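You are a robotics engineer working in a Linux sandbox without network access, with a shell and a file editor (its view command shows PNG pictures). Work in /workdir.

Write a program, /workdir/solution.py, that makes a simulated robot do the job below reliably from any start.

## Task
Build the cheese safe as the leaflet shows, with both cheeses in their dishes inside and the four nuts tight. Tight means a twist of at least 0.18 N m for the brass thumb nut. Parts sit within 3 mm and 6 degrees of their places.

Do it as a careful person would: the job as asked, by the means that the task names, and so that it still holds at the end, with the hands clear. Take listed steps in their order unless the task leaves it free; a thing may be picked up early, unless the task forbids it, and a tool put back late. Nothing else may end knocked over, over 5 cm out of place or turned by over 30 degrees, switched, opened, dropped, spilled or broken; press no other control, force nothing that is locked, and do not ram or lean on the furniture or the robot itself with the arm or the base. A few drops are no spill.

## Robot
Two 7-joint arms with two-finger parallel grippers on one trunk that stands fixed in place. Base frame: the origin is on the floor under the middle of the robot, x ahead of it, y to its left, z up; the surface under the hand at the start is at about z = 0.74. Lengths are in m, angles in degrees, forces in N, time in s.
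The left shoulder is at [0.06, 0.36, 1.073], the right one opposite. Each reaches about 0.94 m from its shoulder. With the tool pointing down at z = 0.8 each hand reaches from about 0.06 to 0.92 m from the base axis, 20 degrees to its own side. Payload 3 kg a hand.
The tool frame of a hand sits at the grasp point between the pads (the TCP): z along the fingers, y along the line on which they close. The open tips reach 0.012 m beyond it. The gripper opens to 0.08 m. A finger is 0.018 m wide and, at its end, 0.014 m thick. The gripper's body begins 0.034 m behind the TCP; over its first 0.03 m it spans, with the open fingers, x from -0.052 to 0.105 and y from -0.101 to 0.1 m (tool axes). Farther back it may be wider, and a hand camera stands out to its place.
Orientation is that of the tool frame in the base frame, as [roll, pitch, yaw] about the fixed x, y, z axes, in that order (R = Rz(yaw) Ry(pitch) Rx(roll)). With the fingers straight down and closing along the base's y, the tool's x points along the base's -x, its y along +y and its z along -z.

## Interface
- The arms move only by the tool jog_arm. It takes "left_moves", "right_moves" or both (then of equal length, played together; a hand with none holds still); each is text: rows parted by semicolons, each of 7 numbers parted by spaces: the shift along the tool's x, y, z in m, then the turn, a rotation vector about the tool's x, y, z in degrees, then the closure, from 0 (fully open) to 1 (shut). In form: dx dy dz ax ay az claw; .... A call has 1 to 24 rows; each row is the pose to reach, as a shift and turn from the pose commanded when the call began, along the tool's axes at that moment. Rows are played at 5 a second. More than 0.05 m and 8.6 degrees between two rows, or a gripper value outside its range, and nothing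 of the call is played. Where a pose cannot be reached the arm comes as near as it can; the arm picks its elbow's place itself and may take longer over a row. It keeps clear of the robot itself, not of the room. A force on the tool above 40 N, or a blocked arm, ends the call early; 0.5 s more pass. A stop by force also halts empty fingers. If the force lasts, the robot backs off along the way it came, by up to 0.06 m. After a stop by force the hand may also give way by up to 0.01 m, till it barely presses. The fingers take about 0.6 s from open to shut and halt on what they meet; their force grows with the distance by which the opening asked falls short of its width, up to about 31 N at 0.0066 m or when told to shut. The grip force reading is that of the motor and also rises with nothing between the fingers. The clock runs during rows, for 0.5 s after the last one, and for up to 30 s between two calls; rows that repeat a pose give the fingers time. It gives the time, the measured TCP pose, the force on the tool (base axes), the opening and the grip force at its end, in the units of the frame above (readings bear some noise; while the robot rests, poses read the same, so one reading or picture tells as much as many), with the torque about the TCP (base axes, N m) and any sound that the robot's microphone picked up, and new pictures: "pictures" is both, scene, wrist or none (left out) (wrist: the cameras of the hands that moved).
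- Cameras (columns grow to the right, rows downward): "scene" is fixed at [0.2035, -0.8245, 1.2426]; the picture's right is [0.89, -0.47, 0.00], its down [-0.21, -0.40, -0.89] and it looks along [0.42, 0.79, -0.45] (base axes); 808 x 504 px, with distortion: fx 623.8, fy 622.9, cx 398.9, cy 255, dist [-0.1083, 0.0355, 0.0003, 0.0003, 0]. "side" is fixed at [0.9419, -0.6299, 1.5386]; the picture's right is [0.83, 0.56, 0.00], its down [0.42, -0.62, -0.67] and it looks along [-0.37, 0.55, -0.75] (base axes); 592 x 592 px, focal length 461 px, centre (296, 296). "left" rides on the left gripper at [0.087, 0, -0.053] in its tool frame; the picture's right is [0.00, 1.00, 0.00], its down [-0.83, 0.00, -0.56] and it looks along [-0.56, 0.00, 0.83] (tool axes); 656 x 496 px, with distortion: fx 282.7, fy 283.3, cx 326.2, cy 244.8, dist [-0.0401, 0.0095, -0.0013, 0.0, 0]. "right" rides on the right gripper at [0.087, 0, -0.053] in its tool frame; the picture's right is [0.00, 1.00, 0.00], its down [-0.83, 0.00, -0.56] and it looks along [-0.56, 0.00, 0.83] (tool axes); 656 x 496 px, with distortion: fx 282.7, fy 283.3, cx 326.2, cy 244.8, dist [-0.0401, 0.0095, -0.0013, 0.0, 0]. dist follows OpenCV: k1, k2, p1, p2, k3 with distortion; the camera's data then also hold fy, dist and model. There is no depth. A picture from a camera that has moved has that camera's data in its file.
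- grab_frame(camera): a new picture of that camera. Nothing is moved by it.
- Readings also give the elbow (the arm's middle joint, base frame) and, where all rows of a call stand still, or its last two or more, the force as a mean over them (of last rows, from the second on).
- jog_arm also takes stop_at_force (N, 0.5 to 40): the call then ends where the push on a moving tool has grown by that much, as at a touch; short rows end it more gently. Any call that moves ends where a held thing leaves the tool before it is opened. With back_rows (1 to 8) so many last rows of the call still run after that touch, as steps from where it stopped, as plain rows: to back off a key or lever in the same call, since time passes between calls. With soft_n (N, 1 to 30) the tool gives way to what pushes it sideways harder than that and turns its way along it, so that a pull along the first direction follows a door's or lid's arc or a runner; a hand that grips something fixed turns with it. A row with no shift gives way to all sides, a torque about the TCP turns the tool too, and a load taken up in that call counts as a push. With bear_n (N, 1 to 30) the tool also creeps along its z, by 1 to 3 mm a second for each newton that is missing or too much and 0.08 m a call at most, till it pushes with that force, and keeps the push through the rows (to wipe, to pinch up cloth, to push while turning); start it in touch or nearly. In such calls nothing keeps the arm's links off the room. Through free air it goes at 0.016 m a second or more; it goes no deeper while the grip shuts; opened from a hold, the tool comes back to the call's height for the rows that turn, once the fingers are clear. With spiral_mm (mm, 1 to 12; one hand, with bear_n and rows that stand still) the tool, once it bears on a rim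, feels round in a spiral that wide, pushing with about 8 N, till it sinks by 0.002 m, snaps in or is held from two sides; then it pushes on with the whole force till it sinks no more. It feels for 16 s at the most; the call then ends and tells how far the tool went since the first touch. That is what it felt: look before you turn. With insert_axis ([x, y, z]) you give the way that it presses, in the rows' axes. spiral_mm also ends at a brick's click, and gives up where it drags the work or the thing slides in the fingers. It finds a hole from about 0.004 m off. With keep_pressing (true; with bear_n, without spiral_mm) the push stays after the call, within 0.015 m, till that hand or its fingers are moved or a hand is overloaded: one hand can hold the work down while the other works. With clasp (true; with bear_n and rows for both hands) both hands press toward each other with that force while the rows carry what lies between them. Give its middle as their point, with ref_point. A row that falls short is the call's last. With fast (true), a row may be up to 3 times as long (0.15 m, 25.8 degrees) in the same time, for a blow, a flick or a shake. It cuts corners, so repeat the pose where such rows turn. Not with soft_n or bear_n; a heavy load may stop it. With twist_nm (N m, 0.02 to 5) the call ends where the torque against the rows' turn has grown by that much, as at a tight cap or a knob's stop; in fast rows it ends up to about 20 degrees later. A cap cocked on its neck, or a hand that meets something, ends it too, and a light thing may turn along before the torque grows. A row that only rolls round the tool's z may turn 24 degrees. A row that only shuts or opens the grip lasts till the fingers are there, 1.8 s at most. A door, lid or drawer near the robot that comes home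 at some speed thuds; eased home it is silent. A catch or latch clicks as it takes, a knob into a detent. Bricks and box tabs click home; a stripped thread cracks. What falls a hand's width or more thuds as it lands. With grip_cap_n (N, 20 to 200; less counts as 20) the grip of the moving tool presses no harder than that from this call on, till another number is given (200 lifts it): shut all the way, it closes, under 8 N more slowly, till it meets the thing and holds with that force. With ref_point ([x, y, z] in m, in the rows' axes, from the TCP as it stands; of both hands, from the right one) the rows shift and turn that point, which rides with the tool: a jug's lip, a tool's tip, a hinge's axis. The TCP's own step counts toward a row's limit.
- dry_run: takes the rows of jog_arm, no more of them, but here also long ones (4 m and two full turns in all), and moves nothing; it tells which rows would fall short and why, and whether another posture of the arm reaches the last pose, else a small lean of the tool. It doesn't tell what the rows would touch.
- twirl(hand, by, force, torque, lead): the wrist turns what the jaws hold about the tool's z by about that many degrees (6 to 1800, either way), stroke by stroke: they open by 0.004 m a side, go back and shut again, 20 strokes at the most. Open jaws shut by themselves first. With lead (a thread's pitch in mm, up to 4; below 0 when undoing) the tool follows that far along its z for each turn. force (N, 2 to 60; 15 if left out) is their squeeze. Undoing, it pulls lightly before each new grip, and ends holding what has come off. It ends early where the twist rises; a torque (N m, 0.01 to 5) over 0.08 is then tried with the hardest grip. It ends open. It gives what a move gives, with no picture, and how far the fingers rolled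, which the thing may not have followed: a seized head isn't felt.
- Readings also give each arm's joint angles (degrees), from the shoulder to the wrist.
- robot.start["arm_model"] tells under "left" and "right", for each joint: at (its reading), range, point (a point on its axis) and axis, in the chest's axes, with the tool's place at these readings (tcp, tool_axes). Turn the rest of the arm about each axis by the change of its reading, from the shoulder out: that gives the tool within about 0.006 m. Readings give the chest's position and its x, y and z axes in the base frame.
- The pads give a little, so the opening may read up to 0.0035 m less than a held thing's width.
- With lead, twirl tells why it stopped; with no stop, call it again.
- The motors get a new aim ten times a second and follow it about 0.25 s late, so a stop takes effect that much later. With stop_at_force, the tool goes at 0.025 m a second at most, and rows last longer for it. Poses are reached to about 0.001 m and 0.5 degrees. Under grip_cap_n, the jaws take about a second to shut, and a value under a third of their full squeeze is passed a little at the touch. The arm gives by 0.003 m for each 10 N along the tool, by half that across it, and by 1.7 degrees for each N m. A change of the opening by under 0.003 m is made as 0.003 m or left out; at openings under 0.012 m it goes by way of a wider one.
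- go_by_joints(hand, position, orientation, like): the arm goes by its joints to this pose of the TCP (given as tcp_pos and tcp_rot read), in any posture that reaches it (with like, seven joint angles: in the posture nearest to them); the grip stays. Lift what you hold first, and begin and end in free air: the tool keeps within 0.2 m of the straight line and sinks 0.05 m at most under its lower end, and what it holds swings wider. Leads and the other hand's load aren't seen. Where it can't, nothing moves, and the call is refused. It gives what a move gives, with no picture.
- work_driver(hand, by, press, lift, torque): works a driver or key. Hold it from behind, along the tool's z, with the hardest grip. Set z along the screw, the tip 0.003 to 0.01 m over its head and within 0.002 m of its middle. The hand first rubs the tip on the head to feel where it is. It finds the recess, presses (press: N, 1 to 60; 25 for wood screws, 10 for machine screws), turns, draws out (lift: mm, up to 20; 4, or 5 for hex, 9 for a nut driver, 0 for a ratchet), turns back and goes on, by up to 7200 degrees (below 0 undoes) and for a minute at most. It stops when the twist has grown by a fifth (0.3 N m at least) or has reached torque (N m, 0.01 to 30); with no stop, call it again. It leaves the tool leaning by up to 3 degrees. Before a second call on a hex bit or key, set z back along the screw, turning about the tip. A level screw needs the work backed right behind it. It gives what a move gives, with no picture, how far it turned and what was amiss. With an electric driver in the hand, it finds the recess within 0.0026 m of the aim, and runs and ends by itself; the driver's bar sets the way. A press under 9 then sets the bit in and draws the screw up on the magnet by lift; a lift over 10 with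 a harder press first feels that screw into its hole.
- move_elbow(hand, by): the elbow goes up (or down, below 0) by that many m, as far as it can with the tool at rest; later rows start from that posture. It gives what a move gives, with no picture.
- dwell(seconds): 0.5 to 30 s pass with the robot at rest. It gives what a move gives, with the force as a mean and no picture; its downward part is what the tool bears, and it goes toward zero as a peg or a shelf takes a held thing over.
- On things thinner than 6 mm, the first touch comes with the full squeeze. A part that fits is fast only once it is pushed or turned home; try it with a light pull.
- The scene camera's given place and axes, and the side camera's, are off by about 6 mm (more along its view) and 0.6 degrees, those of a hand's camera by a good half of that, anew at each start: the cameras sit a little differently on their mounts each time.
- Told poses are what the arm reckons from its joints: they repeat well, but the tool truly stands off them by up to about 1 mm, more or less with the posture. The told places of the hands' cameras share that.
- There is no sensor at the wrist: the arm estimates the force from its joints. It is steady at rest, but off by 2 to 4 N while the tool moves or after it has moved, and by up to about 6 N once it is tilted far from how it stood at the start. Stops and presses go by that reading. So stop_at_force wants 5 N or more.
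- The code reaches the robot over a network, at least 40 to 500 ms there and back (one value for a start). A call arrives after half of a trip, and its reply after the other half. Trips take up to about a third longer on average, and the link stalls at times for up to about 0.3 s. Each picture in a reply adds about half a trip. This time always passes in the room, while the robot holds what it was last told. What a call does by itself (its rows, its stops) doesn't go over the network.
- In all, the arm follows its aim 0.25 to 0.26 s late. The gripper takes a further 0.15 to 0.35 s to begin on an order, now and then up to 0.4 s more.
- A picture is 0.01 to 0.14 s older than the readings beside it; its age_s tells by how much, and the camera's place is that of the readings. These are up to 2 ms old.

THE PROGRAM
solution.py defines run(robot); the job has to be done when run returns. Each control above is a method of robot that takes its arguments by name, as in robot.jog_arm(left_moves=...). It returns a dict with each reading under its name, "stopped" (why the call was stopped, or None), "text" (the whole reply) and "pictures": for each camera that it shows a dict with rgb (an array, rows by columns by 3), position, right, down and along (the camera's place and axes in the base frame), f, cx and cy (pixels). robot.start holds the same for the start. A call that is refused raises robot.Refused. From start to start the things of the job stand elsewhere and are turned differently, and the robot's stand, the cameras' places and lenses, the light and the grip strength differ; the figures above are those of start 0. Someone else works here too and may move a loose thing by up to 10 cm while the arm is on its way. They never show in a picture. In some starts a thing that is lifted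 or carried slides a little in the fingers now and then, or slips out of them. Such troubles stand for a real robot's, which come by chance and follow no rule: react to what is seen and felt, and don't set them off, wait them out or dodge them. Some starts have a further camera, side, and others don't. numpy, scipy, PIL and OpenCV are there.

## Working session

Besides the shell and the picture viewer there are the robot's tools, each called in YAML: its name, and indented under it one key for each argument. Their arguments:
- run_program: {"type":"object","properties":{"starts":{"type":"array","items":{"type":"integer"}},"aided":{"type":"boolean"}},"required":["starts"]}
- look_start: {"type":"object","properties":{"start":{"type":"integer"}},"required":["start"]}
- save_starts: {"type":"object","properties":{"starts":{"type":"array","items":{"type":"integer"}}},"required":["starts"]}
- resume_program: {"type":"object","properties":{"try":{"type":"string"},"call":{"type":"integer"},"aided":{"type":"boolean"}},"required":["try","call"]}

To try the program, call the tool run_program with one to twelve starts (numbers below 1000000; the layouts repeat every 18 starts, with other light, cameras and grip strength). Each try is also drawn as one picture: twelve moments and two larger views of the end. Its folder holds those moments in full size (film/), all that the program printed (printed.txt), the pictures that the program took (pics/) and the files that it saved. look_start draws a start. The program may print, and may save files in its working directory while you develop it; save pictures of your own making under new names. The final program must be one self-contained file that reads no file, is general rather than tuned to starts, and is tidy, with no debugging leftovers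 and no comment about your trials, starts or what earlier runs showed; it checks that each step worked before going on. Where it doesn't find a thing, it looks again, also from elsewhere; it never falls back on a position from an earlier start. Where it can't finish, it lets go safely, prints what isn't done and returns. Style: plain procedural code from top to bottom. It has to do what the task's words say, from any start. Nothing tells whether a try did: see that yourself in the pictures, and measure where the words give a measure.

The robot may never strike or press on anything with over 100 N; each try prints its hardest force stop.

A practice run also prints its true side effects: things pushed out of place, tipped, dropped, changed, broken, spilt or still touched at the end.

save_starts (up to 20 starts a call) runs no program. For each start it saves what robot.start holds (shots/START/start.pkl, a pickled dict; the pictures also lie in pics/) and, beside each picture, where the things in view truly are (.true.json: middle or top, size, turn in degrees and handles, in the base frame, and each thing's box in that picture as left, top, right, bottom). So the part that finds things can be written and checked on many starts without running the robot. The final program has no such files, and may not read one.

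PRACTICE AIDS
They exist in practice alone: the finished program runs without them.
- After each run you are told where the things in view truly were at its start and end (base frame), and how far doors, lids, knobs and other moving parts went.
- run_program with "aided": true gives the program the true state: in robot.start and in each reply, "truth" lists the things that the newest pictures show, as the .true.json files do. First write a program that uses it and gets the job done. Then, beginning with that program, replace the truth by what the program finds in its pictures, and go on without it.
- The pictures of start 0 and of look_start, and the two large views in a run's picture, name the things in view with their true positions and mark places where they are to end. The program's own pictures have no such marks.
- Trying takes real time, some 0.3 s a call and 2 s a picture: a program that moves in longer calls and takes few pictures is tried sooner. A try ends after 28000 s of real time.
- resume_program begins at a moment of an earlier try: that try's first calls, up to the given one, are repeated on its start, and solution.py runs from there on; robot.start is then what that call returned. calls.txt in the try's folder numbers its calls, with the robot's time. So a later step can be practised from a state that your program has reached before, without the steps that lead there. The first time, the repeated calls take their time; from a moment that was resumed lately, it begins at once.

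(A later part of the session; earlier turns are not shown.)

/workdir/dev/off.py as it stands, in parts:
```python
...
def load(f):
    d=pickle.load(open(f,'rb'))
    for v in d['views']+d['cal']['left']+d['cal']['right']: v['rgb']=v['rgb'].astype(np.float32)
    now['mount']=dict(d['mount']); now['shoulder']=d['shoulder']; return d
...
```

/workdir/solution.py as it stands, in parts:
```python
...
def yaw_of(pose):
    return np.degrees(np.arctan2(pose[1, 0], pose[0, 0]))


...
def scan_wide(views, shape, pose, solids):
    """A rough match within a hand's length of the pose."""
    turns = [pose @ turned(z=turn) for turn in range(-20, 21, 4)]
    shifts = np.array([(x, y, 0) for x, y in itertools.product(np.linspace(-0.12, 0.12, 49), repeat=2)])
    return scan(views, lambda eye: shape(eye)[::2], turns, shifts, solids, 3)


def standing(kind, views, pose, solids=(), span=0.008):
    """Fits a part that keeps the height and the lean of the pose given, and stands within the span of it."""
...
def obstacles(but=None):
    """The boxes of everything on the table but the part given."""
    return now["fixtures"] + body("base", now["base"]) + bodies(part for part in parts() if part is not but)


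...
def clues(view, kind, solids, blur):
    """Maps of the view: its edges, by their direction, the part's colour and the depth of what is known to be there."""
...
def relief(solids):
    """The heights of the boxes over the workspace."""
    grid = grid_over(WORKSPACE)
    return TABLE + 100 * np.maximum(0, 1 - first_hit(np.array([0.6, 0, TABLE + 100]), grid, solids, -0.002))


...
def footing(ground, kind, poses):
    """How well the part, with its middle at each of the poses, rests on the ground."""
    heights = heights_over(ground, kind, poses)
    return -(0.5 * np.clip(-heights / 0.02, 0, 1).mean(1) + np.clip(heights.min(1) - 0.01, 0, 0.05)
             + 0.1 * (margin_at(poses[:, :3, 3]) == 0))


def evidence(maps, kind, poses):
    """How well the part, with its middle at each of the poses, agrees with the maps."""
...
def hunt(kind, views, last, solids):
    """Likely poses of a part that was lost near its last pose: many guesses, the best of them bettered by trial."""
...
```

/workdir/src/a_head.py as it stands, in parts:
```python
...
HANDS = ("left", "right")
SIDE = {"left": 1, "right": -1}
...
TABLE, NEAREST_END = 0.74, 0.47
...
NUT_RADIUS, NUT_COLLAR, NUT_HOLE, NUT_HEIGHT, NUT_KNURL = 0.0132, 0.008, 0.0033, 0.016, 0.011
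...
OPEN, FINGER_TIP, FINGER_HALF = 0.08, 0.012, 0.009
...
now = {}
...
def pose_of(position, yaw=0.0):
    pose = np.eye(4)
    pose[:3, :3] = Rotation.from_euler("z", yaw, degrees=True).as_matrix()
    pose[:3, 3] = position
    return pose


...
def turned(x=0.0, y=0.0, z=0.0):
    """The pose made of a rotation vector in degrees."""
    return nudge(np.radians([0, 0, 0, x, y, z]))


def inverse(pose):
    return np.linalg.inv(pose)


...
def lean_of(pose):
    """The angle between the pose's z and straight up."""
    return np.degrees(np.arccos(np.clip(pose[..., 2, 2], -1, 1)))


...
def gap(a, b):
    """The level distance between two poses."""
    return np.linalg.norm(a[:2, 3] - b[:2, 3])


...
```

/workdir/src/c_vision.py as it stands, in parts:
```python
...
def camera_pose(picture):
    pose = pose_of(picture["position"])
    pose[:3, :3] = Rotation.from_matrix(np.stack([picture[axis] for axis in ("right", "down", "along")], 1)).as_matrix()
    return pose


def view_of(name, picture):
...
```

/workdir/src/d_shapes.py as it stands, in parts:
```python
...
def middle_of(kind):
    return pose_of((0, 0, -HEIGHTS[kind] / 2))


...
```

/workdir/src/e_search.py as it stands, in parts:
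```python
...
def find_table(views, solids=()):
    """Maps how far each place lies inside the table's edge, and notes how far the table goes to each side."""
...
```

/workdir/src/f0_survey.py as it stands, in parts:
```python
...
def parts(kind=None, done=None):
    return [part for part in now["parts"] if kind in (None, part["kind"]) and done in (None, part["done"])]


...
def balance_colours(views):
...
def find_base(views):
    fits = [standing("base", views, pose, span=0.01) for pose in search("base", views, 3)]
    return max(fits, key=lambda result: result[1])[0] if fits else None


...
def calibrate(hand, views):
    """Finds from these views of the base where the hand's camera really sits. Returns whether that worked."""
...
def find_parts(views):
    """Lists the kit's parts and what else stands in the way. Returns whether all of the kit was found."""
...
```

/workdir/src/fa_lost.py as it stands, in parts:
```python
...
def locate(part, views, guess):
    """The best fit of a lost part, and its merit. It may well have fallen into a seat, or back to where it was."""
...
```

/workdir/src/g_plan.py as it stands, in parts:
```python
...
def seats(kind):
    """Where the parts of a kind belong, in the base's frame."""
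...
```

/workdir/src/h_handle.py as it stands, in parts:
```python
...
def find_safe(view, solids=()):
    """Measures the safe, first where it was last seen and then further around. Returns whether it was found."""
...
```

View /workdir/m833.png

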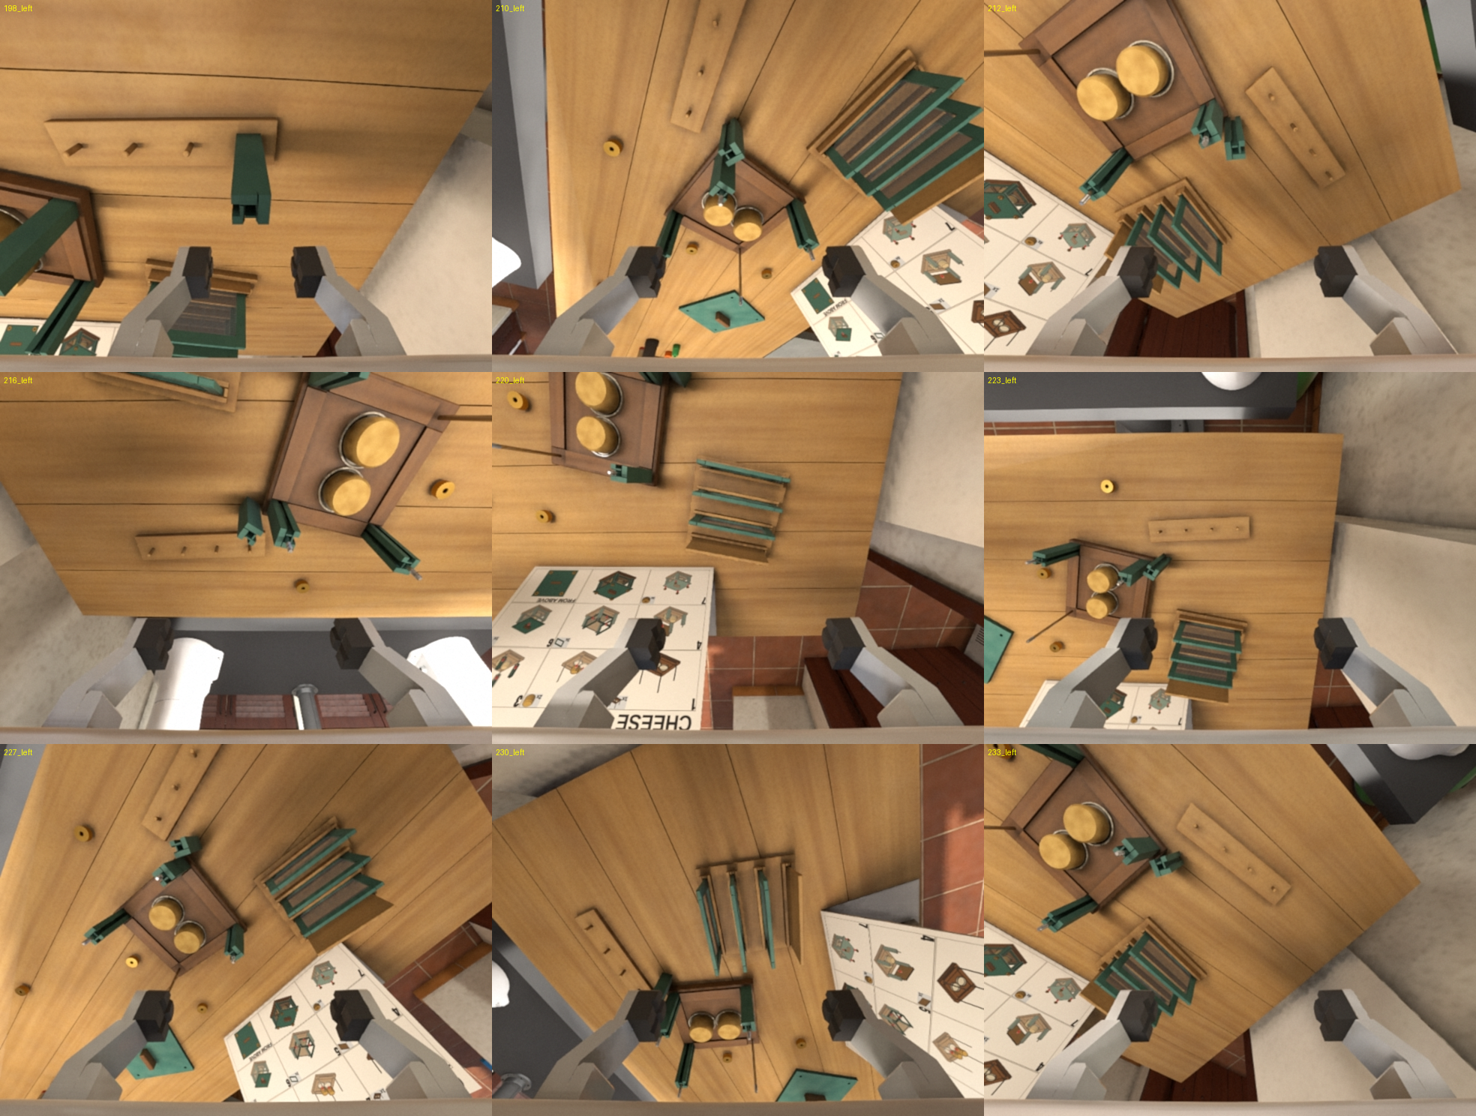

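```bash
cd /workdir && sed -n 1273,1400p solution.py; sed -n 396,445p solution.py; sed -n 581,668p solution.py; sed -n 891,945p solution.py; sed -n 981,1097p solution.py
```

```text
def best_fit(part, views, poses):
    """The best of the free fits that start from these poses, and its merit.

    What hardly shows or is seen from afar counts for less, and so does what lies far off and not on the table.
    The part is taken to lie level if that fits nearly as well, the more so with nothing near that it could lean on.
    """
    kind, shape, solids, dice = part["kind"], OUTLINES[part["kind"]], obstacles(part), np.random.default_rng(0)
    views = [dict(view, clues=clues(view, kind, solids, 1.2)) for view in views]
    taken = [other["pose"] @ middle_of(other["kind"]) for other in parts() if other is not part]

    def better(best, guess, reaches=(3, 2, 1.5), turn=6):
        near, away = closest(views, guess, solids)
        pose, share = fit(near, shape, guess, (0.004,) * 3 + (turn, turn, turn * (kind not in ROUND)), reaches, solids)
        middle = pose @ middle_of(kind)
        shown = sum(len(seen_outline(view, eye_of(view), shape, pose, solids)[0]) for view in near)
        aloft = gap(middle, part["pose"]) > 0.2 and apply(middle, wire(kind)[:, :3])[:, 2].min() > TABLE + 0.006
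        merit = (share * min(1.0, shown / (1.3 * len(shape(np.ones(3))))) - 0.3 * max(0.0, away - 0.4) - 0.15 * aloft
                 + min(0.15, evidence([view["clues"] for view in near], kind, middle[None])[0]))
        free = (all(box_distance(solid, middle[:3, 3]) > -ROD_RADIUS for solid in solids)
                and all(distance(middle, other) > 0.014 for other in taken))
        return (pose, merit) if free and merit > best[1] else best

    best = part["pose"], 0.0
    for pose in poses + [level for pose in poses if kind in ROUND for level in levelled(kind, pose)]:
        best = better(best, handle_along_x(views, pose) if kind == "roof" else pose, (6, 3, 2, 1.5))
    for _ in range(24):
        best = better(best, jolted(kind, best[0], dice))
    pose, merit = best
    rim = apply(pose @ middle_of(kind), wire(kind)[:, :3])
    propped = any(box_distance(solid, rim).min() < 0.005 for solid in solids)
    return better((pose, merit - (0.08 if propped else 0.25)), squared(kind, pose), turn=0)[0], merit


def empty_homes(part):
    """Where parts of its shape stood at the start, and no other one stands now."""
    alike = [other for other in parts() if HALVES[other["kind"]] == HALVES[part["kind"]]]
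    return [other["home"] for other in alike
            if all(gap(other["home"], third["pose"]) > 0.02 for third in alike if third is not part)]


def locate(part, views, guess):
    """The best fit of a lost part, and its merit. It may well have fallen into a seat, or back to where it was."""
    kind, last, solids = part["kind"], part["pose"], obstacles(part)
    places = [guess] + [pose for pose in empty_homes(part) + free_seats(kind) if gap(pose, last) < 0.15]
    places = [standing(kind, closest(views, pose, solids)[0], pose, solids, 0.012)[0] for pose in places]
    places += search(kind, views, 3, solids=solids) if kind in TOPS else []
    places += patches(kind, views, solids) if kind in ROUND else []
    fits = [best_fit(part, views, places)]
    if fits[0][1] < 0.87:
        fits.append(best_fit(part, views, [top_up(kind, pose, last) for pose in hunt(kind, views, last, solids)]))
    return max(fits, key=lambda result: result[1])


def look_over(hand, centre):
    """Three views of a place, from all around it."""
    views, now["opening"][hand] = [], OPEN
    for turn in (0, 115, -115):
        pose = tool_pose((*centre[:2], TRAVEL_HEIGHT), bearing(hand, centre) + (turn - 45) * SIDE[hand])
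        travel(hand, within_reach(hand, off_the_walls(pose @ pose_of((0.03, 0, 0))), 0.02))
        views.append(look(hand))
    return views


def find_again(part):
    """Looks for a lost part around its last place, then from the lookouts. It counts as found once seen close by."""
    pose, lookouts, views, visited = part["pose"], [(0, 1), (2, 3, 4)], [], []
    while all(gap(pose, place) > 0.13 for place in visited):
        if len(visited) == 5:
            return False
        visited.append(pose @ middle_of(part["kind"]))
        views += look_over(nearest_hand(pose), visited[-1][:3, 3])
        if gap(visited[-1], now["base"]) < 0.15:
            find_safe(views[-1])
        pose, merit = locate(part, views, pose)
        while merit < (0.68 if part["kind"] in ROUND else 0.8) and lookouts:
            views += [view for index in lookouts.pop(0) for view in look_around(index)]
            pose, merit = locate(part, views, pose)
    if merit > 0.58:
        part["pose"] = grooves_along_xy(closest(views, pose, [])[0], pose) if part["kind"] == "post" else pose
        part["lost"] = False
    return not part["lost"]


# ---------------------------------------------------------------- choosing how to hold a part

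# For each kind: how far under its top the TCP goes, the turn after which the part looks the same, and how far it
# has to go straight up to come free.
GRIP_DEPTH = {"cheese": 0.014, "post": 0.005, "panel": 0.008, "board": 0.008, "roof": -0.017, "nut": 0.001}
SYMMETRY = {"cheese": 15, "post": 360, "panel": 180, "board": 180, "roof": 180, "nut": 15}
LIFT = {"cheese": 0.05, "post": 0.13, "panel": 0.11, "board": 0.11, "roof": 0.05, "nut": 0.05}
FLAT, ROUND = ("panel", "board"), ("cheese", "nut")
TILTS = (0, 12, -12, 21, -21, 28, -28, 35, -35, 42, -42)
# A part that has fallen over is held at a steeper tilt, round one of these points: x, and depth under its top.
STEEP_TILTS = [sign * tilt for sign in (1, -1) for tilt in (45, 55, 65, 78, 90, 102, 115, 125, 135, 145, 155, 165, 180)]
PIVOTS = {"cheese": [(0, 0.019)], "post": [(0, 0.012), (0, 0.05), (0, 0.088)], "nut": [(0, 0.004), (0, 0.012)],
          "panel": [(0.06, 0.014), (-0.06, 0.014)], "board": [(0.06, 0.014), (-0.06, 0.014)], "roof": []}
# The slots of the rack have this much play.
LEANS = (0, 3, -3, 6, -6, 9, -9)
AWKWARD, HOPELESS = 3, 20


@functools.cache
def grips(kind):
    """The ways to hold a part, each with the tool's pose in the part's frame and the width between the pads."""
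    if kind in ROUND:
        widths = {yaw: 2 * HALVES[kind][0] for yaw in range(0, 360, 15)}
    elif kind == "post":
        widths = {yaw: 2 * POST_HALF for yaw in range(0, 360, 90)}
    elif kind == "roof":
        widths = {0: HANDLE_THICK, 180: HANDLE_THICK, 90: 2 * HANDLE_HALF, 270: 2 * HANDLE_HALF}
    else:
        widths = {0: PANEL_THICK, 180: PANEL_THICK}
    holds = [(tool_pose((offset, 0, 0.002 * (tilt != 0) - GRIP_DEPTH[kind]), 0, tilt), tilt, 30 * abs(offset))
             for tilt, offset in itertools.product(TILTS, (0, -0.03, -0.055) if kind in FLAT else (0,))]
    for tilt, (x, depth) in itertools.product(STEEP_TILTS, PIVOTS[kind]):
        back = 0.004 * abs(np.sin(np.radians(2 * tilt))) + (0.003 if kind == "nut" else 0.005)
        pose = tool_pose((x, 0, -depth), 0, tilt) @ pose_of((0, 0, -back))
        palm = hand_balls(0.0)[6:]
        if (box_distance(body(kind, np.eye(4))[0], apply(pose, palm[:, :3])) > palm[:, 3] + 0.003).all():
            holds.append((pose, tilt, 1.0))
    ways = [{"pose": turned(z=yaw) @ pose, "yaw": yaw, "tilt": tilt, "key": (yaw % SYMMETRY[kind], index),
             "width": widths[yaw], "opening": min(OPEN, widths[yaw] + (0.016 if kind == "post" else 0.025)),
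             "cost": cost + 1.0 * (widths[yaw] > 0.06), "shallow": False}
            for yaw in widths for index, (pose, tilt, cost) in enumerate(holds)]
    return ways + pinches() if kind == "panel" else ways


def tip_on(pose, normal):
def camera_pose(picture):
    pose = pose_of(picture["position"])
    pose[:3, :3] = Rotation.from_matrix(np.stack([picture[axis] for axis in ("right", "down", "along")], 1)).as_matrix()
    return pose


def view_of(name, picture):
    rgb = cv2.GaussianBlur(picture["rgb"].astype(np.float32), (0, 0), 0.7) * now["balance"][name]
    view = {"name": name, "rgb": rgb, "focal": np.array([picture["f"], picture.get("fy", picture["f"])]),
            "centre": np.array([picture["cx"], picture["cy"]]), "dist": picture.get("dist", np.zeros(5)),
            "told": camera_pose(picture), "solids": []}
    if name in HANDS:
        frame, half = tool(name), width(name) / 2
        view["tool"] = frame
        view["solids"] = [box(frame, (-0.022, -0.105, -0.11), (0.022, 0.105, -0.033))]
        for flip in (frame, frame @ turned(z=180)):
            view["solids"] += [box(flip, (-0.009, half, -0.01), (0.009, half + 0.016, 0.012)),
                               box(flip, (-0.01, half + 0.004, -0.018), (0.01, half + 0.021, -0.004)),
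                               box(flip, (-0.011, half + 0.004, -0.036), (0.011, half + 0.028, -0.016))]
    return view


def look(name):
    return view_of(name, now["robot"].grab_frame(camera=name)["pictures"][name])


def eye_of(view):
    return view["tool"] @ now["mount"][view["name"]] if "tool" in view else view["told"]


def project(view, eye, points):
    """Pixels of the points, and whether they lie in the picture."""
    local = apply(inverse(eye), points)
    flat = local[..., :2] / np.maximum(local[..., 2:], 1e-3)
    x, y = flat[..., 0], flat[..., 1]
    k1, k2, p1, p2, _ = view["dist"]
    r2 = x * x + y * y
    radial = 1 + k1 * r2 + k2 * r2 * r2
    bent = np.stack([x * radial + 2 * p1 * x * y + p2 * (r2 + 2 * x * x),
                     y * radial + p1 * (r2 + 2 * y * y) + 2 * p2 * x * y], -1)
    pixels = np.clip(bent * view["focal"] + view["centre"], -5000, 5000)
    inside = (pixels > 3).all(-1) & (pixels < np.array(view["rgb"].shape[1::-1]) - 4).all(-1)
    return pixels, inside & (local[..., 2] > 0.02) & (r2 < 3)


def sample(view, pixels, method=cv2.INTER_LINEAR):
    """Colours at a two-dimensional array of pixels."""
    return cv2.remap(view["rgb"], pixels.astype(np.float32), None, method, borderMode=cv2.BORDER_REPLICATE)


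def fit(views, shape, pose, doubt, reaches=(8, 4, 2, 1.5), solids=(), calibrate=False):
    """Moves the pose till the shape's outline lies on the edges in the views.

    doubt tells how far the pose may be off: x, y, z in m, then roll, pitch, yaw in degrees. With calibrate, the
    camera's place on its hand is corrected as well, by the shape and by the fingers. Returns the pose and the share of
    the outline that was found.
    """
    doubt = np.r_[doubt[:3], np.radians(doubt[3:]), np.array([0.005] * 3 + [0.01] * 3) * calibrate]
    free = np.flatnonzero(doubt)
    state = np.zeros(12)

    def sights(guess):
        """For each outline in each view: the view, the camera's pose, the shape and the shape's pose."""
        eyes = [eye_of(view) @ nudge(guess[6:]) for view in views]
        return ([(view, eye, shape, pose @ nudge(guess[:6])) for view, eye in zip(views, eyes)]
                + [(dict(view, solids=[]), eye, fingers_outline, view["tool"])
                   for view, eye in zip(views, eyes) if calibrate and reach < 6])

    def misses(guess):
        return np.concatenate([((project(view, eye, apply(place, points))[0] - pixels) * normals).sum(1)
                               for (view, eye, _, place), (points, pixels, normals, _) in zip(sights(guess), matches)])

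    for reach in reaches:
        matches = [match_edges(*sight, reach, solids) for sight in sights(state)]
        found = np.concatenate([match[3] for match in matches])
        if found.sum() < 8:
            return pose, 0.0
        errors = misses(state)
        slopes = np.stack([(misses(state + 1e-5 * np.eye(12)[index]) - errors) / 1e-5 for index in free], 1)
        step = np.zeros(len(free))
        for scale in np.geomspace(reach, max(0.35, reach / 6), 8):
            weights = found / (1 + ((errors + slopes @ step) / scale) ** 2) ** 2
            step = -np.linalg.solve(slopes.T @ (slopes * weights[:, None]) + np.diag(doubt[free] ** -2.0),
                                    slopes.T @ (weights * errors) + state[free] / doubt[free] ** 2)
        state[free] += step
    share = np.sum(found & (np.abs(misses(state)) < 0.8)) / (len(found) + 8)
    if calibrate:
        now["mount"][views[0]["name"]] = now["mount"][views[0]["name"]] @ nudge(state[6:])
    return pose @ nudge(state[:6]), share


# ---------------------------------------------------------------- the parts' outlines and bodies
# The base counts from the middle of its underside, with x along the dishes. Every other part counts from the middle
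# of its top (the roof from that of its plate, with x along the handle). A post's grooves face its x and y.

def fingers_outline(eye):
    """The dark ends of the open fingers, in the tool's frame."""
    parts = []
    for sign in (1, -1):
        inner, outer = sign * (OPEN / 2 + 0.003), sign * (OPEN / 2 + 0.009)
        parts += [edge((0.009, inner, 0.0096), (0.009, outer, 0.0096), UP, DARK, 12),
                  edge((0.009, outer, 0.008), (0.009, outer, -0.005), (0, sign, 0), DARK, 12)]
    return np.vstack(parts)


def base_outline(eye):
    parts = []
    for sign in (1, -1):
        rim = ring((sign * DISH_RADIUS, 0, DISH_RIM), DISH_RADIUS, WHITE, 48)
        parts.append(rim[np.abs(rim[:, 0]) > 0.004])
    for quarter in range(4):
        turn = turned(z=90 * quarter)
        local = apply(inverse(turn), eye)
        side = [edge((PLATE_HALF, -0.097, PLATE_EDGE), (PLATE_HALF, 0.097, PLATE_EDGE), (1, 0, 0),
                     DARK if local[0] < PLATE_HALF else LIGHT, 24),
                flanks(local, (ROD_OFFSET, ROD_OFFSET), ROD_RADIUS, ROD_TOP - 0.014, ROD_TOP - 0.002, GREY, 6)]
        parts.append(placed(turn, np.vstack(side)))
    return np.vstack(parts)


def tips_outline(eye):
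    """The rods' ends over the roof."""
    parts = []
    for corner in CORNERS:
        top = ring(corner + ROD_TOP * UP, ROD_RADIUS - 0.0007, NOT_GREEN, 10)
        parts += [top[~facing(top, eye)],
                  flanks(eye, corner[:2], ROD_RADIUS, ROD_TOP - 0.009, ROD_TOP - 0.001, NOT_GREEN, 8)]
    return np.vstack(parts)


def post_outline(eye):
    outline = block(eye, (-POST_HALF, -POST_HALF, -POST_LENGTH), (POST_HALF, POST_HALF, 0), GREEN, 0.0015)
    upright = np.abs(outline[:, 5]) > 0.5
    beside_groove = np.abs(outline[:, :2]).min(1) > 0.0055
    return outline[np.where(upright, np.arange(len(outline)) % 4 == 0, beside_groove)]


def panel_outline(eye, change=GREEN):
def scan_near(views, shape, pose, span, step, solids):
    """The best match within the span of the pose, and within two steps of its turn."""
    turns = [pose @ turned(z=turn) for turn in np.unique(step * np.arange(-2, 3))]
    shifts = np.array([(x, y, 0) for x, y in itertools.product(np.linspace(-span, span, 17), repeat=2)])
    return scan(views, shape, turns, shifts, solids)


def scan_wide(views, shape, pose, solids):
    """A rough match within a hand's length of the pose."""
    turns = [pose @ turned(z=turn) for turn in range(-20, 21, 4)]
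    shifts = np.array([(x, y, 0) for x, y in itertools.product(np.linspace(-0.12, 0.12, 49), repeat=2)])
    return scan(views, lambda eye: shape(eye)[::2], turns, shifts, solids, 3)


def standing(kind, views, pose, solids=(), span=0.008):
    """Fits a part that keeps the height and the lean of the pose given, and stands within the span of it."""
    step, level = {"nut": 0, "cheese": 0, "post": 3}.get(kind, 1), pose_of(pose[:3, 3])
    shape = moved(OUTLINES[kind], inverse(level) @ pose)
    found, share = fit(views, shape, scan_near(views, shape, level, span, step, solids),
                       (0.002, 0.002, 0.001 * (kind == "roof"), 0, 0, step), (3, 2, 1.5), solids)
    return found @ inverse(level) @ pose, share


def handle_along_x(views, roof):
    """The roof's pose, turned so that x runs along its handle."""
    bar = np.array([[(x, 0, HANDLE_HEIGHT) for x in np.linspace(-0.025, 0.025, 11)]])
    turns = [roof, roof @ turned(z=90)]
    return min(turns, key=lambda turn: sum((greenness(colours) * inside).sum() for colours, inside in
                                           (colours_at(view, apply(turn, bar)) for view in views)))


def grooves_along_xy(views, post):
    """The post's pose, turned so that its grooves face x and y. A side that a rod hides is taken to be as it was."""
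    patch = np.array(list(itertools.product((-0.001, 0, 0.001), (-0.001, 0, 0.001), [0])))
    sides = 0.009 * np.array([(1, 0, 0), (0, 1, 0), (-1, 0, 0), (0, -1, 0)])
    votes = np.zeros(2)
    for view in views:
        middles, corners = (np.log(colours_at(view, apply(post, spots[:, None] + patch))[0] + 10)
                            for spots in (sides, sides + np.roll(sides, 1, 0)))
        odd = np.abs(middles - np.median(corners, (0, 1))).mean((1, 2))
        shown = ~hidden(eye_of(view)[:3, 3], apply(post, sides), body("base", now["base"])[1:], 0.002)
        votes += (odd[:2] - odd[2:]) * shown[:2] * shown[2:]
    x, y = np.where(votes < 0, -1, 1)
    return post @ turned(z=np.degrees(np.arctan2(y, x)) - 45)


def right_way_up(view, post):
    """The post's pose, flipped if it stands on its head. The seam by its bore runs along y on top, along x below."""
    lines = np.array([[(x, y, 0) for y in np.linspace(-0.011, -0.006, 8)] for x in np.linspace(-0.0075, -0.001, 27)])
    lights = (np.log(colours_at(view, apply(post, spots))[0] + 10).mean((1, 2))
              for spots in (lines, lines[..., [1, 0, 2]]))
    along_y, along_x = ((np.minimum(light[:-12], light[12:]) - light[6:-6]).max() for light in lights)
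    return post @ flip_of("post") if along_x > along_y + 0.05 else post


def new_part(kind, pose):
    return {"kind": kind, "pose": pose, "home": pose, "done": False, "lost": False}


def parts(kind=None, done=None):
    return [part for part in now["parts"] if kind in (None, part["kind"]) and done in (None, part["done"])]


def bodies(group):
    return [solid for part in group for solid in body(part["kind"], part["pose"])]


def obstacles(but=None):
    """The boxes of everything on the table but the part given."""
    return now["fixtures"] + body("base", now["base"]) + bodies(part for part in parts() if part is not but)


def look_around(index):
    x, y, height, yaw, tilt = LOOKOUTS[index]
    for hand in HANDS:
        if tool(hand)[1, 3] * SIDE[hand] < 0.1:
            rest(hand)
    goals = {hand: tool_pose((x, y * SIDE[hand], TABLE + height), yaw * SIDE[hand], tilt) for hand in HANDS}
    move_both({hand: within_reach(hand, off_the_walls(goal)) for hand, goal in goals.items()}, settle=1)
    return [look(hand) for hand in HANDS]


def balance_colours(views):
    grid = grid_over(((0.4, -0.45), (0.85, 0.45)))[::4, ::4]
    for hand in HANDS:
        own = [view for view in views if view["name"] == hand]
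        colours = np.vstack([colours[weight > 0] for colours, weight in (plan_view(view, grid, 0.0) for view in own)])
        now["balance"][hand] = (WOOD / np.median((colours + 1) / (colours[:, :1] + 1), 0)).astype(np.float32)
        for view in own:
            view["rgb"] *= now["balance"][hand]


def find_base(views):
    fits = [standing("base", views, pose, span=0.01) for pose in search("base", views, 3)]
    return max(fits, key=lambda result: result[1])[0] if fits else None


def look_at_base(hand):
    """Views of the base with the hand turned and shifted in several ways."""
    views, centre = [], now["base"][:3, 3]
    rest(OTHER[hand])
    for turn, aside, height in ((40, 0, 0.215), (-40, 0.08, 0.27), (-40, -0.08, 0.3), (-120, 0, 0.215)):
        goal = tool_pose(centre + height * UP, bearing(hand, centre) + turn * SIDE[hand]) @ pose_of((0, aside, 0))
        goal, level = within_reach(hand, goal, 0.03), 0 if views else TRAVEL_HEIGHT
        move(hand, raised(tool(hand), level), raised(goal, level), goal, settle=1)
        views.append(look(hand))
    return views


def calibrate(hand, views):
    """Finds from these views of the base where the hand's camera really sits. Returns whether that worked."""
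    mount, reaches = now["mount"][hand], (12, 8, 5, 4, 3, 2, 1.5)
    pose, share = fit(views, base_outline, now["base"], (0.01, 0.01, 0, 0, 0, 3), reaches, calibrate=True)
    if share > 0.72:
        now["base"] = pose
    else:
        now["mount"][hand] = mount
    return share > 0.72


def find_parts(views):
    """Lists the kit's parts and what else stands in the way. Returns whether all of the kit was found."""
    now["parts"], now["fixtures"] = [], []
    beside = now["base"][1, 3]
    for leaflet in search("leaflet", views, 1, ((0.2, beside - 0.45), (1.15, beside + 0.45)), obstacles()):
        now["fixtures"] += body("leaflet", leaflet)
    for thing, count in (("roof", 1), ("stand", 1), ("rack", 1), ("cheese", 2), ("nut", 4)):
        solids = obstacles()
        poses = search(thing, views, count, solids=solids)
        if len(poses) < count:
            print("Not found yet:", thing)
            return False
        kind = {"stand": "post", "rack": "panel"}.get(thing, thing)
        if thing == "stand":
            now["fixtures"] += body("stand", poses[0])
            poses = [poses[0] @ pose_of((step * POST_PITCH, 0, 0)) for step in (-1.5, -0.5, 0.5, 1.5)]
        if thing == "rack":
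            poses = [poses[0] @ pose_of((0, step * PANEL_PITCH, 0)) for step in (-1, 0, 1)]
        poses = [standing(kind, views, pose, solids)[0] for pose in poses]
        if thing == "roof":
            poses = [handle_along_x(views, poses[0])]
        now["parts"] += [new_part(kind, pose) for pose in poses]
        if thing == "rack":
            board = board_beside(views, poses)
            now["parts"].append(new_part("board", board))
            now["fixtures"] += body("rack", shifted(poses[1], (board - poses[1])[:3, 3] / 4))
    find_table(views, obstacles())
    for hand, end in now["ends"].items():
        now["fixtures"].append((pose_of((0.6, (end + 0.22) * SIDE[hand], TABLE)), np.array([0.8, 0.2, 1.0])))
    return True


def survey(start):
    """Finds the base, calibrates both hand cameras on it and finds the parts. Looks from more places if need be."""
    views = [view_of(hand, start["pictures"][hand]) for hand in HANDS]
    move_both({hand: within_reach(hand, off_the_walls(raised(tool(hand), TABLE + 0.33))) for hand in HANDS})
    views += look_around(0) + look_around(1)
    balance_colours(views)
    find_table(views)
    now["base"], waiting = find_base(views), list(HANDS)
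    for index in range(2, len(LOOKOUTS) + 1):
        while waiting and now["base"] is not None:
            views += look_at_base(waiting[0])
            if not calibrate(waiting[0], views[-4:]):
                break
            waiting.pop(0)
        if not waiting and find_parts(views):
            return True
        if index < len(LOOKOUTS):
            views += look_around(index)
            now["base"] = find_base(views[-3:]) if waiting else now["base"]
    return False
```

```bash
cd /workdir && nproc; cat runs/048_start833/pics/210_left.json; ls runs/048_start833/pics | grep -v png | head -5; ls shots | tr '\n' ' '; sed -n 80,200p dev/tail.py; cat dev/cases.py | head -60
```

```text
2
{"position": [0.4482, 0.3101, 1.0744], "right": [0.9042, 0.4271, 0.0025], "down": [0.3525, -0.7493, 0.5607], "along": [0.2413, -0.5061, -0.828], "f": 282.7, "cx": 326.2, "cy": 244.8, "fy": 283.3, "dist": [-0.0401, 0.0095, -0.0013, 0.0, 0], "model": "radial", "age_s": 0.036}000_left.json
000_right.json
000_scene.json
000_side.json
003_left.json
0 1 10 11 12 13 14 15 16 17 2 3 4 5 6 7 8 9 def after_in_hand(h, view, kind, held):
    c = apply(view['tool'] @ h, middle(kind)); t = true_near(kind, c)
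    if t:
        true = apply(inverse(view['tool']), t['centre']); e = (apply(h, middle(kind)) - true) * 1e3; s = (true - apply(held, middle(kind))) * 1e3
        (event if np.linalg.norm(s) > 3 or np.linalg.norm(e) > 2.5 else say)('  in_hand', kind, 'err', e, 'slid', s, 'tilt', t['tilt'], 'fitted %.1f' % lean_of(view['tool'] @ h))
watch('in_hand', None, after_in_hand)
def after_sits(r, part):
    if not r:
        if DEV['n'] > DEV['sits']: event('not sits', part['kind'])
        return
    k = part['kind']; b = true_near('base', now['base'][:3, 3]); t = true_near(k, apply(part['pose'], middle(k)))
    if b and t:
        B = pose_of((*b['centre'][:2], TABLE), yaw_of(now['base'])); e = min([(t['centre'] - apply(B @ s, middle(k))) * 1e3 for s in seats(k) + [pose_of((0, 0, 0), 180) @ q for q in seats(k)]], key=np.linalg.norm)
        (event if np.linalg.norm(e) > 2.5 else say)('  true seat err', k, e, 'yaw %.0f' % wrap(t['yaw'] - yaw_of(part['pose']), 360 if k == 'post' else 90), 'tilt', t['tilt'], 'base err', (now['base'] - B)[:2, 3] * 1e3)
watch('sits', lambda part: DEV.update(sits=DEV['n']), after_sits)
watch('find_safe', None, lambda r, *a: r or event('safe not found'))
watch('scan_wide', lambda *a: event('scan_wide'))
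def restore(robot, d):
    DEV['n'] = d.pop('n'); now.update(d); now['robot'] = robot; now['reply'] = robot.start; now.setdefault('tried', [])
    for p in now['parts']: p.setdefault('lost', False); p.setdefault('home', p['pose'])
def resumed(robot):
    print(build())
    for hand in HANDS: rest(hand)
_run = run
def run(robot):
    robot = Spy(robot); t0 = _time.process_time()
    try:
        if 'RESUME' in globals():
            import base64, zlib
            restore(robot, pickle.loads(zlib.decompress(base64.b64decode(RESUME)))); resumed(robot)
        else:
            _run(robot)
    except Exception:
        import traceback; event('CRASH', traceback.format_exc()[-500:])
    finally:
        open('events.txt', 'w').write('\n'.join(DEV.get('events', [])) + '\n'); print('\n'.join(e[:170] for e in DEV.get('events', [])[:DEV.get('show', 6)]))
        print('END t=%.0f calls %d views %d cpu %.0f' % (now['reply']['time'], DEV['n'], DEV['views'], _time.process_time() - t0))
# cases.py mk | loc PATTERN : library of dropped parts
exec(open('/workdir/dev/off.py').read())
import os
def pic(v): return (255*(np.clip(v['rgb'][:,:,::-1],0,255)/255.)**0.85).astype(np.uint8)
def case(f):
    d=pickle.load(open(f,'rb')); now.update(d['now']); now['margin']=now['margin'].astype(np.float32); now['tried']=[]
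    for v in d['views']: v['rgb']=v['rgb'].astype(np.float32)
    d['part']=now['parts'][d['index']]; d['name']=os.path.basename(f)[:-4]; return d
def save(name,st,index,views,truth,src):
    for p in st['parts']: p.setdefault('lost',False)
    pickle.dump(dict(now=st,index=index,views=views,truth=truth,src=src),open('/workdir/dev/cases/%s_%s.pkl'%(st['parts'][index]['kind'],name),'wb'))
def found(d): return pickle.load(open('/workdir/dev/cases/%s.loc'%d['name'],'rb'))
if sys.argv[1:2]==['mk21']:
    for f in sorted(glob.glob('runs/021_*/drop*.pkl')):
        d=pickle.load(open(f,'rb')); D=os.path.dirname(f); n=os.path.basename(f)[4:7]; cp=pickle.load(open(D+'/cp%s.pkl'%n,'rb'))
        homes=[v for v in (pickle.load(open(g,'rb')) for g in sorted(glob.glob(D+'/v0[34]*.pkl'))) if v['now']['parts']][0]['now']['parts']
        p=d['part']; p['lost']=True; cp['parts'].append(p)
        for k in set(h['kind'] for h in homes):
            hs=[h['pose'] for h in homes if h['kind']==k]; ps=[q for q in cp['parts'] if q['kind']==k]
            for q in sorted(ps,key=lambda q:min(np.linalg.norm(q['pose']-h) for h in hs)):
                i=int(np.argmin([np.linalg.norm((q['pose']-h)[:2,3]) for h in hs])); q['home']=hs.pop(i)
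        save(D.split('start')[1]+'_'+n,cp,len(cp['parts'])-1,d['views'],None,(D,int(n)))
if sys.argv[1:2]==['mk']:
    import re
    for D in sorted(glob.glob('runs/%s_*'%sys.argv[2])):
        L=open(D+'/log.txt').read()
        for a,b in re.findall(r'\[(\d+)\] CHECKPOINT find_again.*?\[(\d+)\] EVENT   ->',L,re.S):
            cp=pickle.load(open(D+'/cp%03d.pkl'%int(a),'rb')); vs=[pickle.load(open(g,'rb')) for g in sorted(glob.glob(D+'/v*.pkl')) if int(a)<int(g[-7:-4])<=int(b)]
            p=vs[0]['locals'].get('part'); i=[k for k,q in enumerate(cp['parts']) if p is not None and np.allclose(q['pose'],p['pose'])]
            if i: save(D.split('start')[1]+'_%03d'%int(a),cp,i[0],[{k:x for k,x in v.items() if k not in('now','locals')} for v in vs[:3]],vs[2]['truth'],(D,int(a)))
if sys.argv[1:2]==['loc']:
    _bf=best_fit
    def best_fit(*a):
        r=_bf(*a); LOG.append(r[1]); return r
    for f in sorted(sum([glob.glob('dev/cases/%s*.pkl'%k) for k in sys.argv[2:]],[])):
        d=case(f); p=d['part']; LOG=[]; t=time.time()
        if gap(p['pose'],now['base'])<0.15: find_safe(d['views'][-1])
        q,m=locate(p,d['views'],p['pose']); q=q if m>0.58 else None; pickle.dump(q,open(f[:-4]+'.loc','wb'))
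        print(d['name'],'%.0fs'%(time.time()-t),np.round(LOG,2),None if q is None else 'lean %.0f z %.0f'%(lean_of(q),((q@middle_of(p['kind']))[2,3]-TABLE)*1e3),flush=True)
```

```bash
cd /workdir && cat > dev/r833.py <<'EOF'
import os; os.environ['OMP_NUM_THREADS']='1'
import json,glob,time,pickle,sys
from PIL import Image
exec(''.join(open(f).read() for f in sorted(glob.glob('/workdir/src/*.py'))))
np.set_printoptions(precision=3,suppress=True,linewidth=200)
D='/workdir/runs/048_start833/pics/'
M=pose_of((0.087,0,-0.053)); a=np.radians(34); M[:3,:3]=np.array([[0,1,0],[-np.cos(a),0,-np.sin(a)],[-np.sin(a),0,np.cos(a)]]).T
def V(n):
    p=json.load(open(D+n+'.json')); p['rgb']=np.array(Image.open(D+n+'.png').convert('RGB')); h=n[4:]
    T=camera_pose(p)@inverse(M)
    now['reply']={h+'_tcp_pos':T[:3,3],h+'_tcp_rot':Rotation.from_matrix(T[:3,:3]).as_euler('xyz',degrees=True),h+'_gripper_width':0.08}
    return view_of(h,p)
if not os.path.exists('/workdir/dev/s833.pkl'):
    now.update(parts=[],fixtures=[],tried=[],tight=0,opening={h:OPEN for h in HANDS},ends={h:NEAREST_END for h in HANDS},balance={h:np.ones(3,np.float32) for h in HANDS},mount={h:M.copy() for h in HANDS},shoulder={h:np.array([0.06,0.36*SIDE[h],1.073]) for h in HANDS})
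    views=[V(n) for n in '000_left 000_right 003_left 004_right 007_left 008_right'.split()]
    balance_colours(views); find_table(views); now['base']=find_base(views)
    for h,ns in (('left','012 015 017 020'),('right','026 028 031 033')):
        views+=[V(n+'_'+h) for n in ns.split()]; print(calibrate(h,views[-4:]))
    print(find_parts(views)); pickle.dump(now,open('/workdir/dev/s833.pkl','wb'))
now.update(pickle.load(open('/workdir/dev/s833.pkl','rb')))
now['base']=pose_of((0.555,0.063,TABLE),-13)
for p,s in zip(parts('cheese'),seats('cheese')): p['pose']=now['base']@s; p['done']=True
min(parts('nut'),key=lambda p:gap(p['pose'],pose_of((0.53,0.187,0))))['pose']=pose_of((0.32,0.09,TABLE+NUT_HEIGHT))
ps=sorted(parts('post'),key=lambda p:p['pose'][1,3]); ss=sorted([now['base']@s for s in seats('post')],key=lambda s:s[1,3])
for p,s in zip(ps[:3],ss[1:]): p['pose']=s; p['done']=True
part=ps[3]; part['lost']=True
views=[V(n) for n in ('210_left','212_left','216_left')]
print('centre', [ (v['tool']@pose_of((-0.03,0,0)))[:3,3] for v in views]); print(find_safe(views[-1]), now['base'][:3,3])
part['pose']=pose_of((*(views[0]['tool']@pose_of((-0.03,0,0)))[:2,3],0.97))
TRUE=pose_of((0.488,0.203,0.84),146)
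EOF
cat > dev/r833a.py <<'EOF'
exec(open('/workdir/dev/r833.py').read())
_bf=best_fit
def best_fit(p,v,poses):
    r=_bf(p,v,poses); print(' cands',[((q@middle_of('post'))[:3,3].round(3).tolist(),round(lean_of(q))) for q in poses]); print(' ->',(r[0]@middle_of('post'))[:3,3],lean_of(r[0]),r[1],flush=True); return r
for y in (0,30,60): best_fit(part,views,[TRUE@turned(z=y)])
t=time.time(); locate(part,views,part['pose']); print(time.time()-t)
EOF
OMP_NUM_THREADS=1 python dev/r833a.py
```

```text
True
True
True
centre [array([0.498, 0.204, 1.022]), array([0.498, 0.205, 1.022]), array([0.497, 0.206, 1.022])]
True [0.556 0.062 0.74 ]
 cands [([0.488, 0.203, 0.79], 0)]
 -> [0.489 0.203 0.79 ] 1.2074182697257333e-06 0.8714748792062429
 cands [([0.488, 0.203, 0.79], 0)]
 -> [0.489 0.203 0.79 ] 8.537736462515939e-07 0.8712997343627186
 cands [([0.488, 0.203, 0.79], 0)]
 -> [0.489 0.203 0.79 ] 0.0 0.8585312204313991
 cands [([0.487, 0.193, 0.92], 0), ([0.429, 0.202, 0.802], 0), ([0.429, 0.272, 0.802], 0), ([0.407, 0.321, 0.802], 0)]
 -> [0.498 0.204 0.92 ] 0.0 0.0
 cands [([0.705, 0.292, 0.858], 87), ([0.712, 0.289, 0.852], 93), ([0.628, -0.261, 0.781], 61), ([0.642, -0.231, 0.785], 62), ([0.766, -0.31, 0.773], 70), ([0.676, -0.401, 0.761], 86), ([0.769, -0.324, 0.768], 97), ([0.495, 0.161, 0.813], 1), ([0.692, 0.297, 0.871], 109), ([0.744, -0.258, 0.77], 109), ([0.668, -0.263, 0.762], 95), ([0.734, -0.279, 0.792], 67)]
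 -> [ 0.765 -0.302  0.781] 68.29492550296374 0.29098957508751866
27.143301486968994
```

```bash
cd /workdir && cat > dev/r833b.py <<'EOF'
exec(open('/workdir/dev/r833.py').read())
solids=obstacles(part); ground=relief(solids)
T=best_fit(part,views,[TRUE])[0]; 
C=np.array([T@middle_of('post'), pose_of((0.766,-0.31,0.773))@turned(y=70)])
for blur in (4,2.2,1.2):
    maps=[clues(v,'post',solids,blur) for v in views]
    print(blur,evidence(maps,'post',C),footing(ground,'post',C),[evidence([m],'post',C)[0] for m in maps])
for y in (0,22,45,67):
    t=time.time(); q=scan_wide(views,post_outline,pose_of((*part['pose'][:2,3],TABLE+0.1),y),solids); print(y,q[:3,3],yaw_of(q),standing('post',views,q,solids,0.012)[1],time.time()-t)
EOF
(OMP_NUM_THREADS=1 python dev/r833b.py) & cat > dev/r833c.py <<'EOF'
exec(open('/workdir/dev/r833.py').read())
solids=obstacles(part); ground=relief(solids)
H=hunt('post',views,part['pose'],solids)@middle_of('post')
maps=[clues(v,'post',solids,1.2) for v in views]
print(np.c_[H[:,:3,3],evidence(maps,'post',H),footing(ground,'post',H),np.array([evidence([m],'post',H) for m in maps]).T])
EOF
OMP_NUM_THREADS=1 python dev/r833c.py; wait; ls dev/cases/*.pkl | sed 's/.*\///;s/_.*//' | sort | uniq -c; sed -n 543,561p solution.py; cat dev/off.py
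```

```text
centre [array([0.498, 0.204, 1.022]), array([0.498, 0.205, 1.022]), array([0.497, 0.206, 1.022])]
True [0.556 0.062 0.74 ]
4 [ 0.076 -0.115] [-0.001 -0.002] [np.float64(-0.04413598868995905), np.float64(0.11960516683757305), np.float64(0.0008839983493089676)]
2.2 [-0.017 -0.139] [-0.001 -0.002] [np.float64(-0.09088588878512383), np.float64(0.10579708870500326), np.float64(-0.031942909583449364)]
1.2 [-0.078 -0.149] [-0.001 -0.002] [np.float64(-0.11034597456455231), np.float64(0.08613474149024114), np.float64(-0.05363713018596172)]
0 [0.488 0.204 0.84 ] -19.999999999999996 0.9456521739130435 1.142333984375
22 [0.488 0.204 0.84 ] 41.99999999999999 0.9381818181818182 1.0992839336395264
45 [0.488 0.204 0.84 ] 61.0 0.9454545454545454 1.051809310913086
67 [0.488 0.204 0.84 ] 58.99999999999999 0.9418181818181818 1.2134642601013184
centre [array([0.498, 0.204, 1.022]), array([0.498, 0.205, 1.022]), array([0.497, 0.206, 1.022])]
True [0.556 0.062 0.74 ]
[[ 0.705  0.292  0.858  0.131 -0.     0.12   0.011  0.   ]
 [ 0.712  0.289  0.852  0.123 -0.     0.083  0.04   0.   ]
 [ 0.628 -0.261  0.781  0.107 -0.     0.107  0.     0.   ]
 [ 0.642 -0.231  0.785  0.102 -0.001  0.102  0.     0.   ]
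 [ 0.766 -0.31   0.773  0.086 -0.002  0.086  0.     0.   ]
 [ 0.676 -0.401  0.761  0.084 -0.001  0.084  0.     0.   ]
 [ 0.769 -0.324  0.768  0.08  -0.     0.08   0.     0.   ]
 [ 0.495  0.161  0.813  0.077 -0.     0.036  0.001  0.04 ]
 [ 0.692  0.297  0.871  0.074 -0.     0.077 -0.002  0.   ]
 [ 0.744 -0.258  0.77   0.077 -0.003  0.077  0.     0.   ]
 [ 0.668 -0.263  0.762  0.073 -0.002  0.073  0.     0.   ]
 [ 0.734 -0.279  0.792  0.073 -0.003  0.073  0.     0.   ]]
     19 board
     35 cheese
     66 nut
     46 panel
     48 post
     10 roof
def edge_strength(steps, changes):
    return np.where(changes.any(-1), (steps * changes).sum(-1), np.linalg.norm(steps, axis=-1))


def scan(views, shape, poses, shifts, solids=(), spread=1.3):
    """Of all the poses with all the shifts, the one at which most of the outline lies near edges (spread: pixels)."""
    scores = np.zeros((len(poses), len(shifts)))
    for view, (index, pose) in itertools.product(views, enumerate(poses)):
        eye = eye_of(view)
        outline, _, normals = seen_outline(view, eye, shape, pose, solids)
        if len(outline):
            pixels = project(view, eye, apply(pose, outline[:, :3]) + shifts[:, None])[0]
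            inner, outer = (sample(view, pixels + out * normals) for out in (-spread, spread))
            strength = edge_strength(inner - outer, outline[:, 9:]) / (3 + 0.06 * outer.mean(-1))
            scores[index] += np.tanh(np.maximum(strength, 0) ** 2).sum(1) / np.sqrt(len(outline))
    index, shift = np.unravel_index(np.argmax(scores), scores.shape)
    return shifted(poses[index], shifts[shift])


import sys,glob,pickle,numpy as np,cv2,time
np.set_printoptions(precision=4,suppress=True,linewidth=170)
for f in sorted(glob.glob('/workdir/src/*.py')): exec(compile(open(f).read(),f,'exec'),globals())
def load(f):
    d=pickle.load(open(f,'rb'))
    for v in d['views']+d['cal']['left']+d['cal']['right']: v['rgb']=v['rgb'].astype(np.float32)
    now['mount']=dict(d['mount']); now['shoulder']=d['shoulder']; return d
def tr(truth,name): return [t for t in truth if name in t['name']]
def draw(view,shape,pose,solids=(),scale=2,im=None,reach=1.5):
    if im is None: im=cv2.resize((255*(np.clip(view['rgb'][:,:,::-1],0,255)/255.)**0.75).astype(np.uint8),None,fx=scale,fy=scale,interpolation=cv2.INTER_CUBIC)
    eye=eye_of(view); pts,pix,nn,ok=match_edges(view,eye,shape,pose,reach,solids); uv=project(view,eye,apply(pose,pts))[0]
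    for a,b,o in zip(uv,pix,ok):
        cv2.circle(im,tuple(np.round((a+.5)*scale-.5).astype(int)),1,(0,255,0) if o and np.linalg.norm(a-b)<.8 else (0,0,255),-1)
    return im
def calib(d):
    t=tr(d['truth'],'base')[0]; b=pose_of((*t['centre'][:2],TABLE),t['yaw'])
    for h in HANDS:
        m0=now['mount'][h].copy()
        p,q=fit(d['cal'][h],base_outline,b,(.01,.01,0,0,0,3),(12,8,5,3,2,1.5),calibrate=True)
        d['cal_'+h]=(p,q,(now['mount'][h]-m0)[:3,3]*1e3)
    return p
def lv(f):
    """loads a logged view and the state that went with it"""
    v=pickle.load(open(f,'rb')); v['rgb']=v['rgb'].astype(np.float32); now.update(v['now']); L=v['locals']
    if 'part' in L:
        same=[p for p in now['parts'] if np.allclose(p['pose'],L['part']['pose'])]
        if same: L['part']=same[0]
    return v
def sheet(ims,nc,f='/workdir/dev/v.png'):
    H=max(i.shape[0] for i in ims); W=max(i.shape[1] for i in ims)
    ims=[cv2.copyMakeBorder(i,0,H-i.shape[0],0,W-i.shape[1],0) for i in ims]
    while len(ims)%nc: ims.append(np.zeros_like(ims[0]))
    cv2.imwrite(f,np.vstack([np.hstack(ims[i:i+nc]) for i in range(0,len(ims),nc)]))
def crop(im,v,p,r,scale=2):
    c=((project(v,eye_of(v),np.array(p)[None])[0][0]+.5)*scale).astype(int); r=np.broadcast_to(r,2)*scale
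    im=cv2.copyMakeBorder(im,r[1],r[1],r[0],r[0],0); c=np.clip(c,0,[im.shape[1]-2*r[0],im.shape[0]-2*r[1]]); return im[c[1]:c[1]+2*r[1],c[0]:c[0]+2*r[0]]
```

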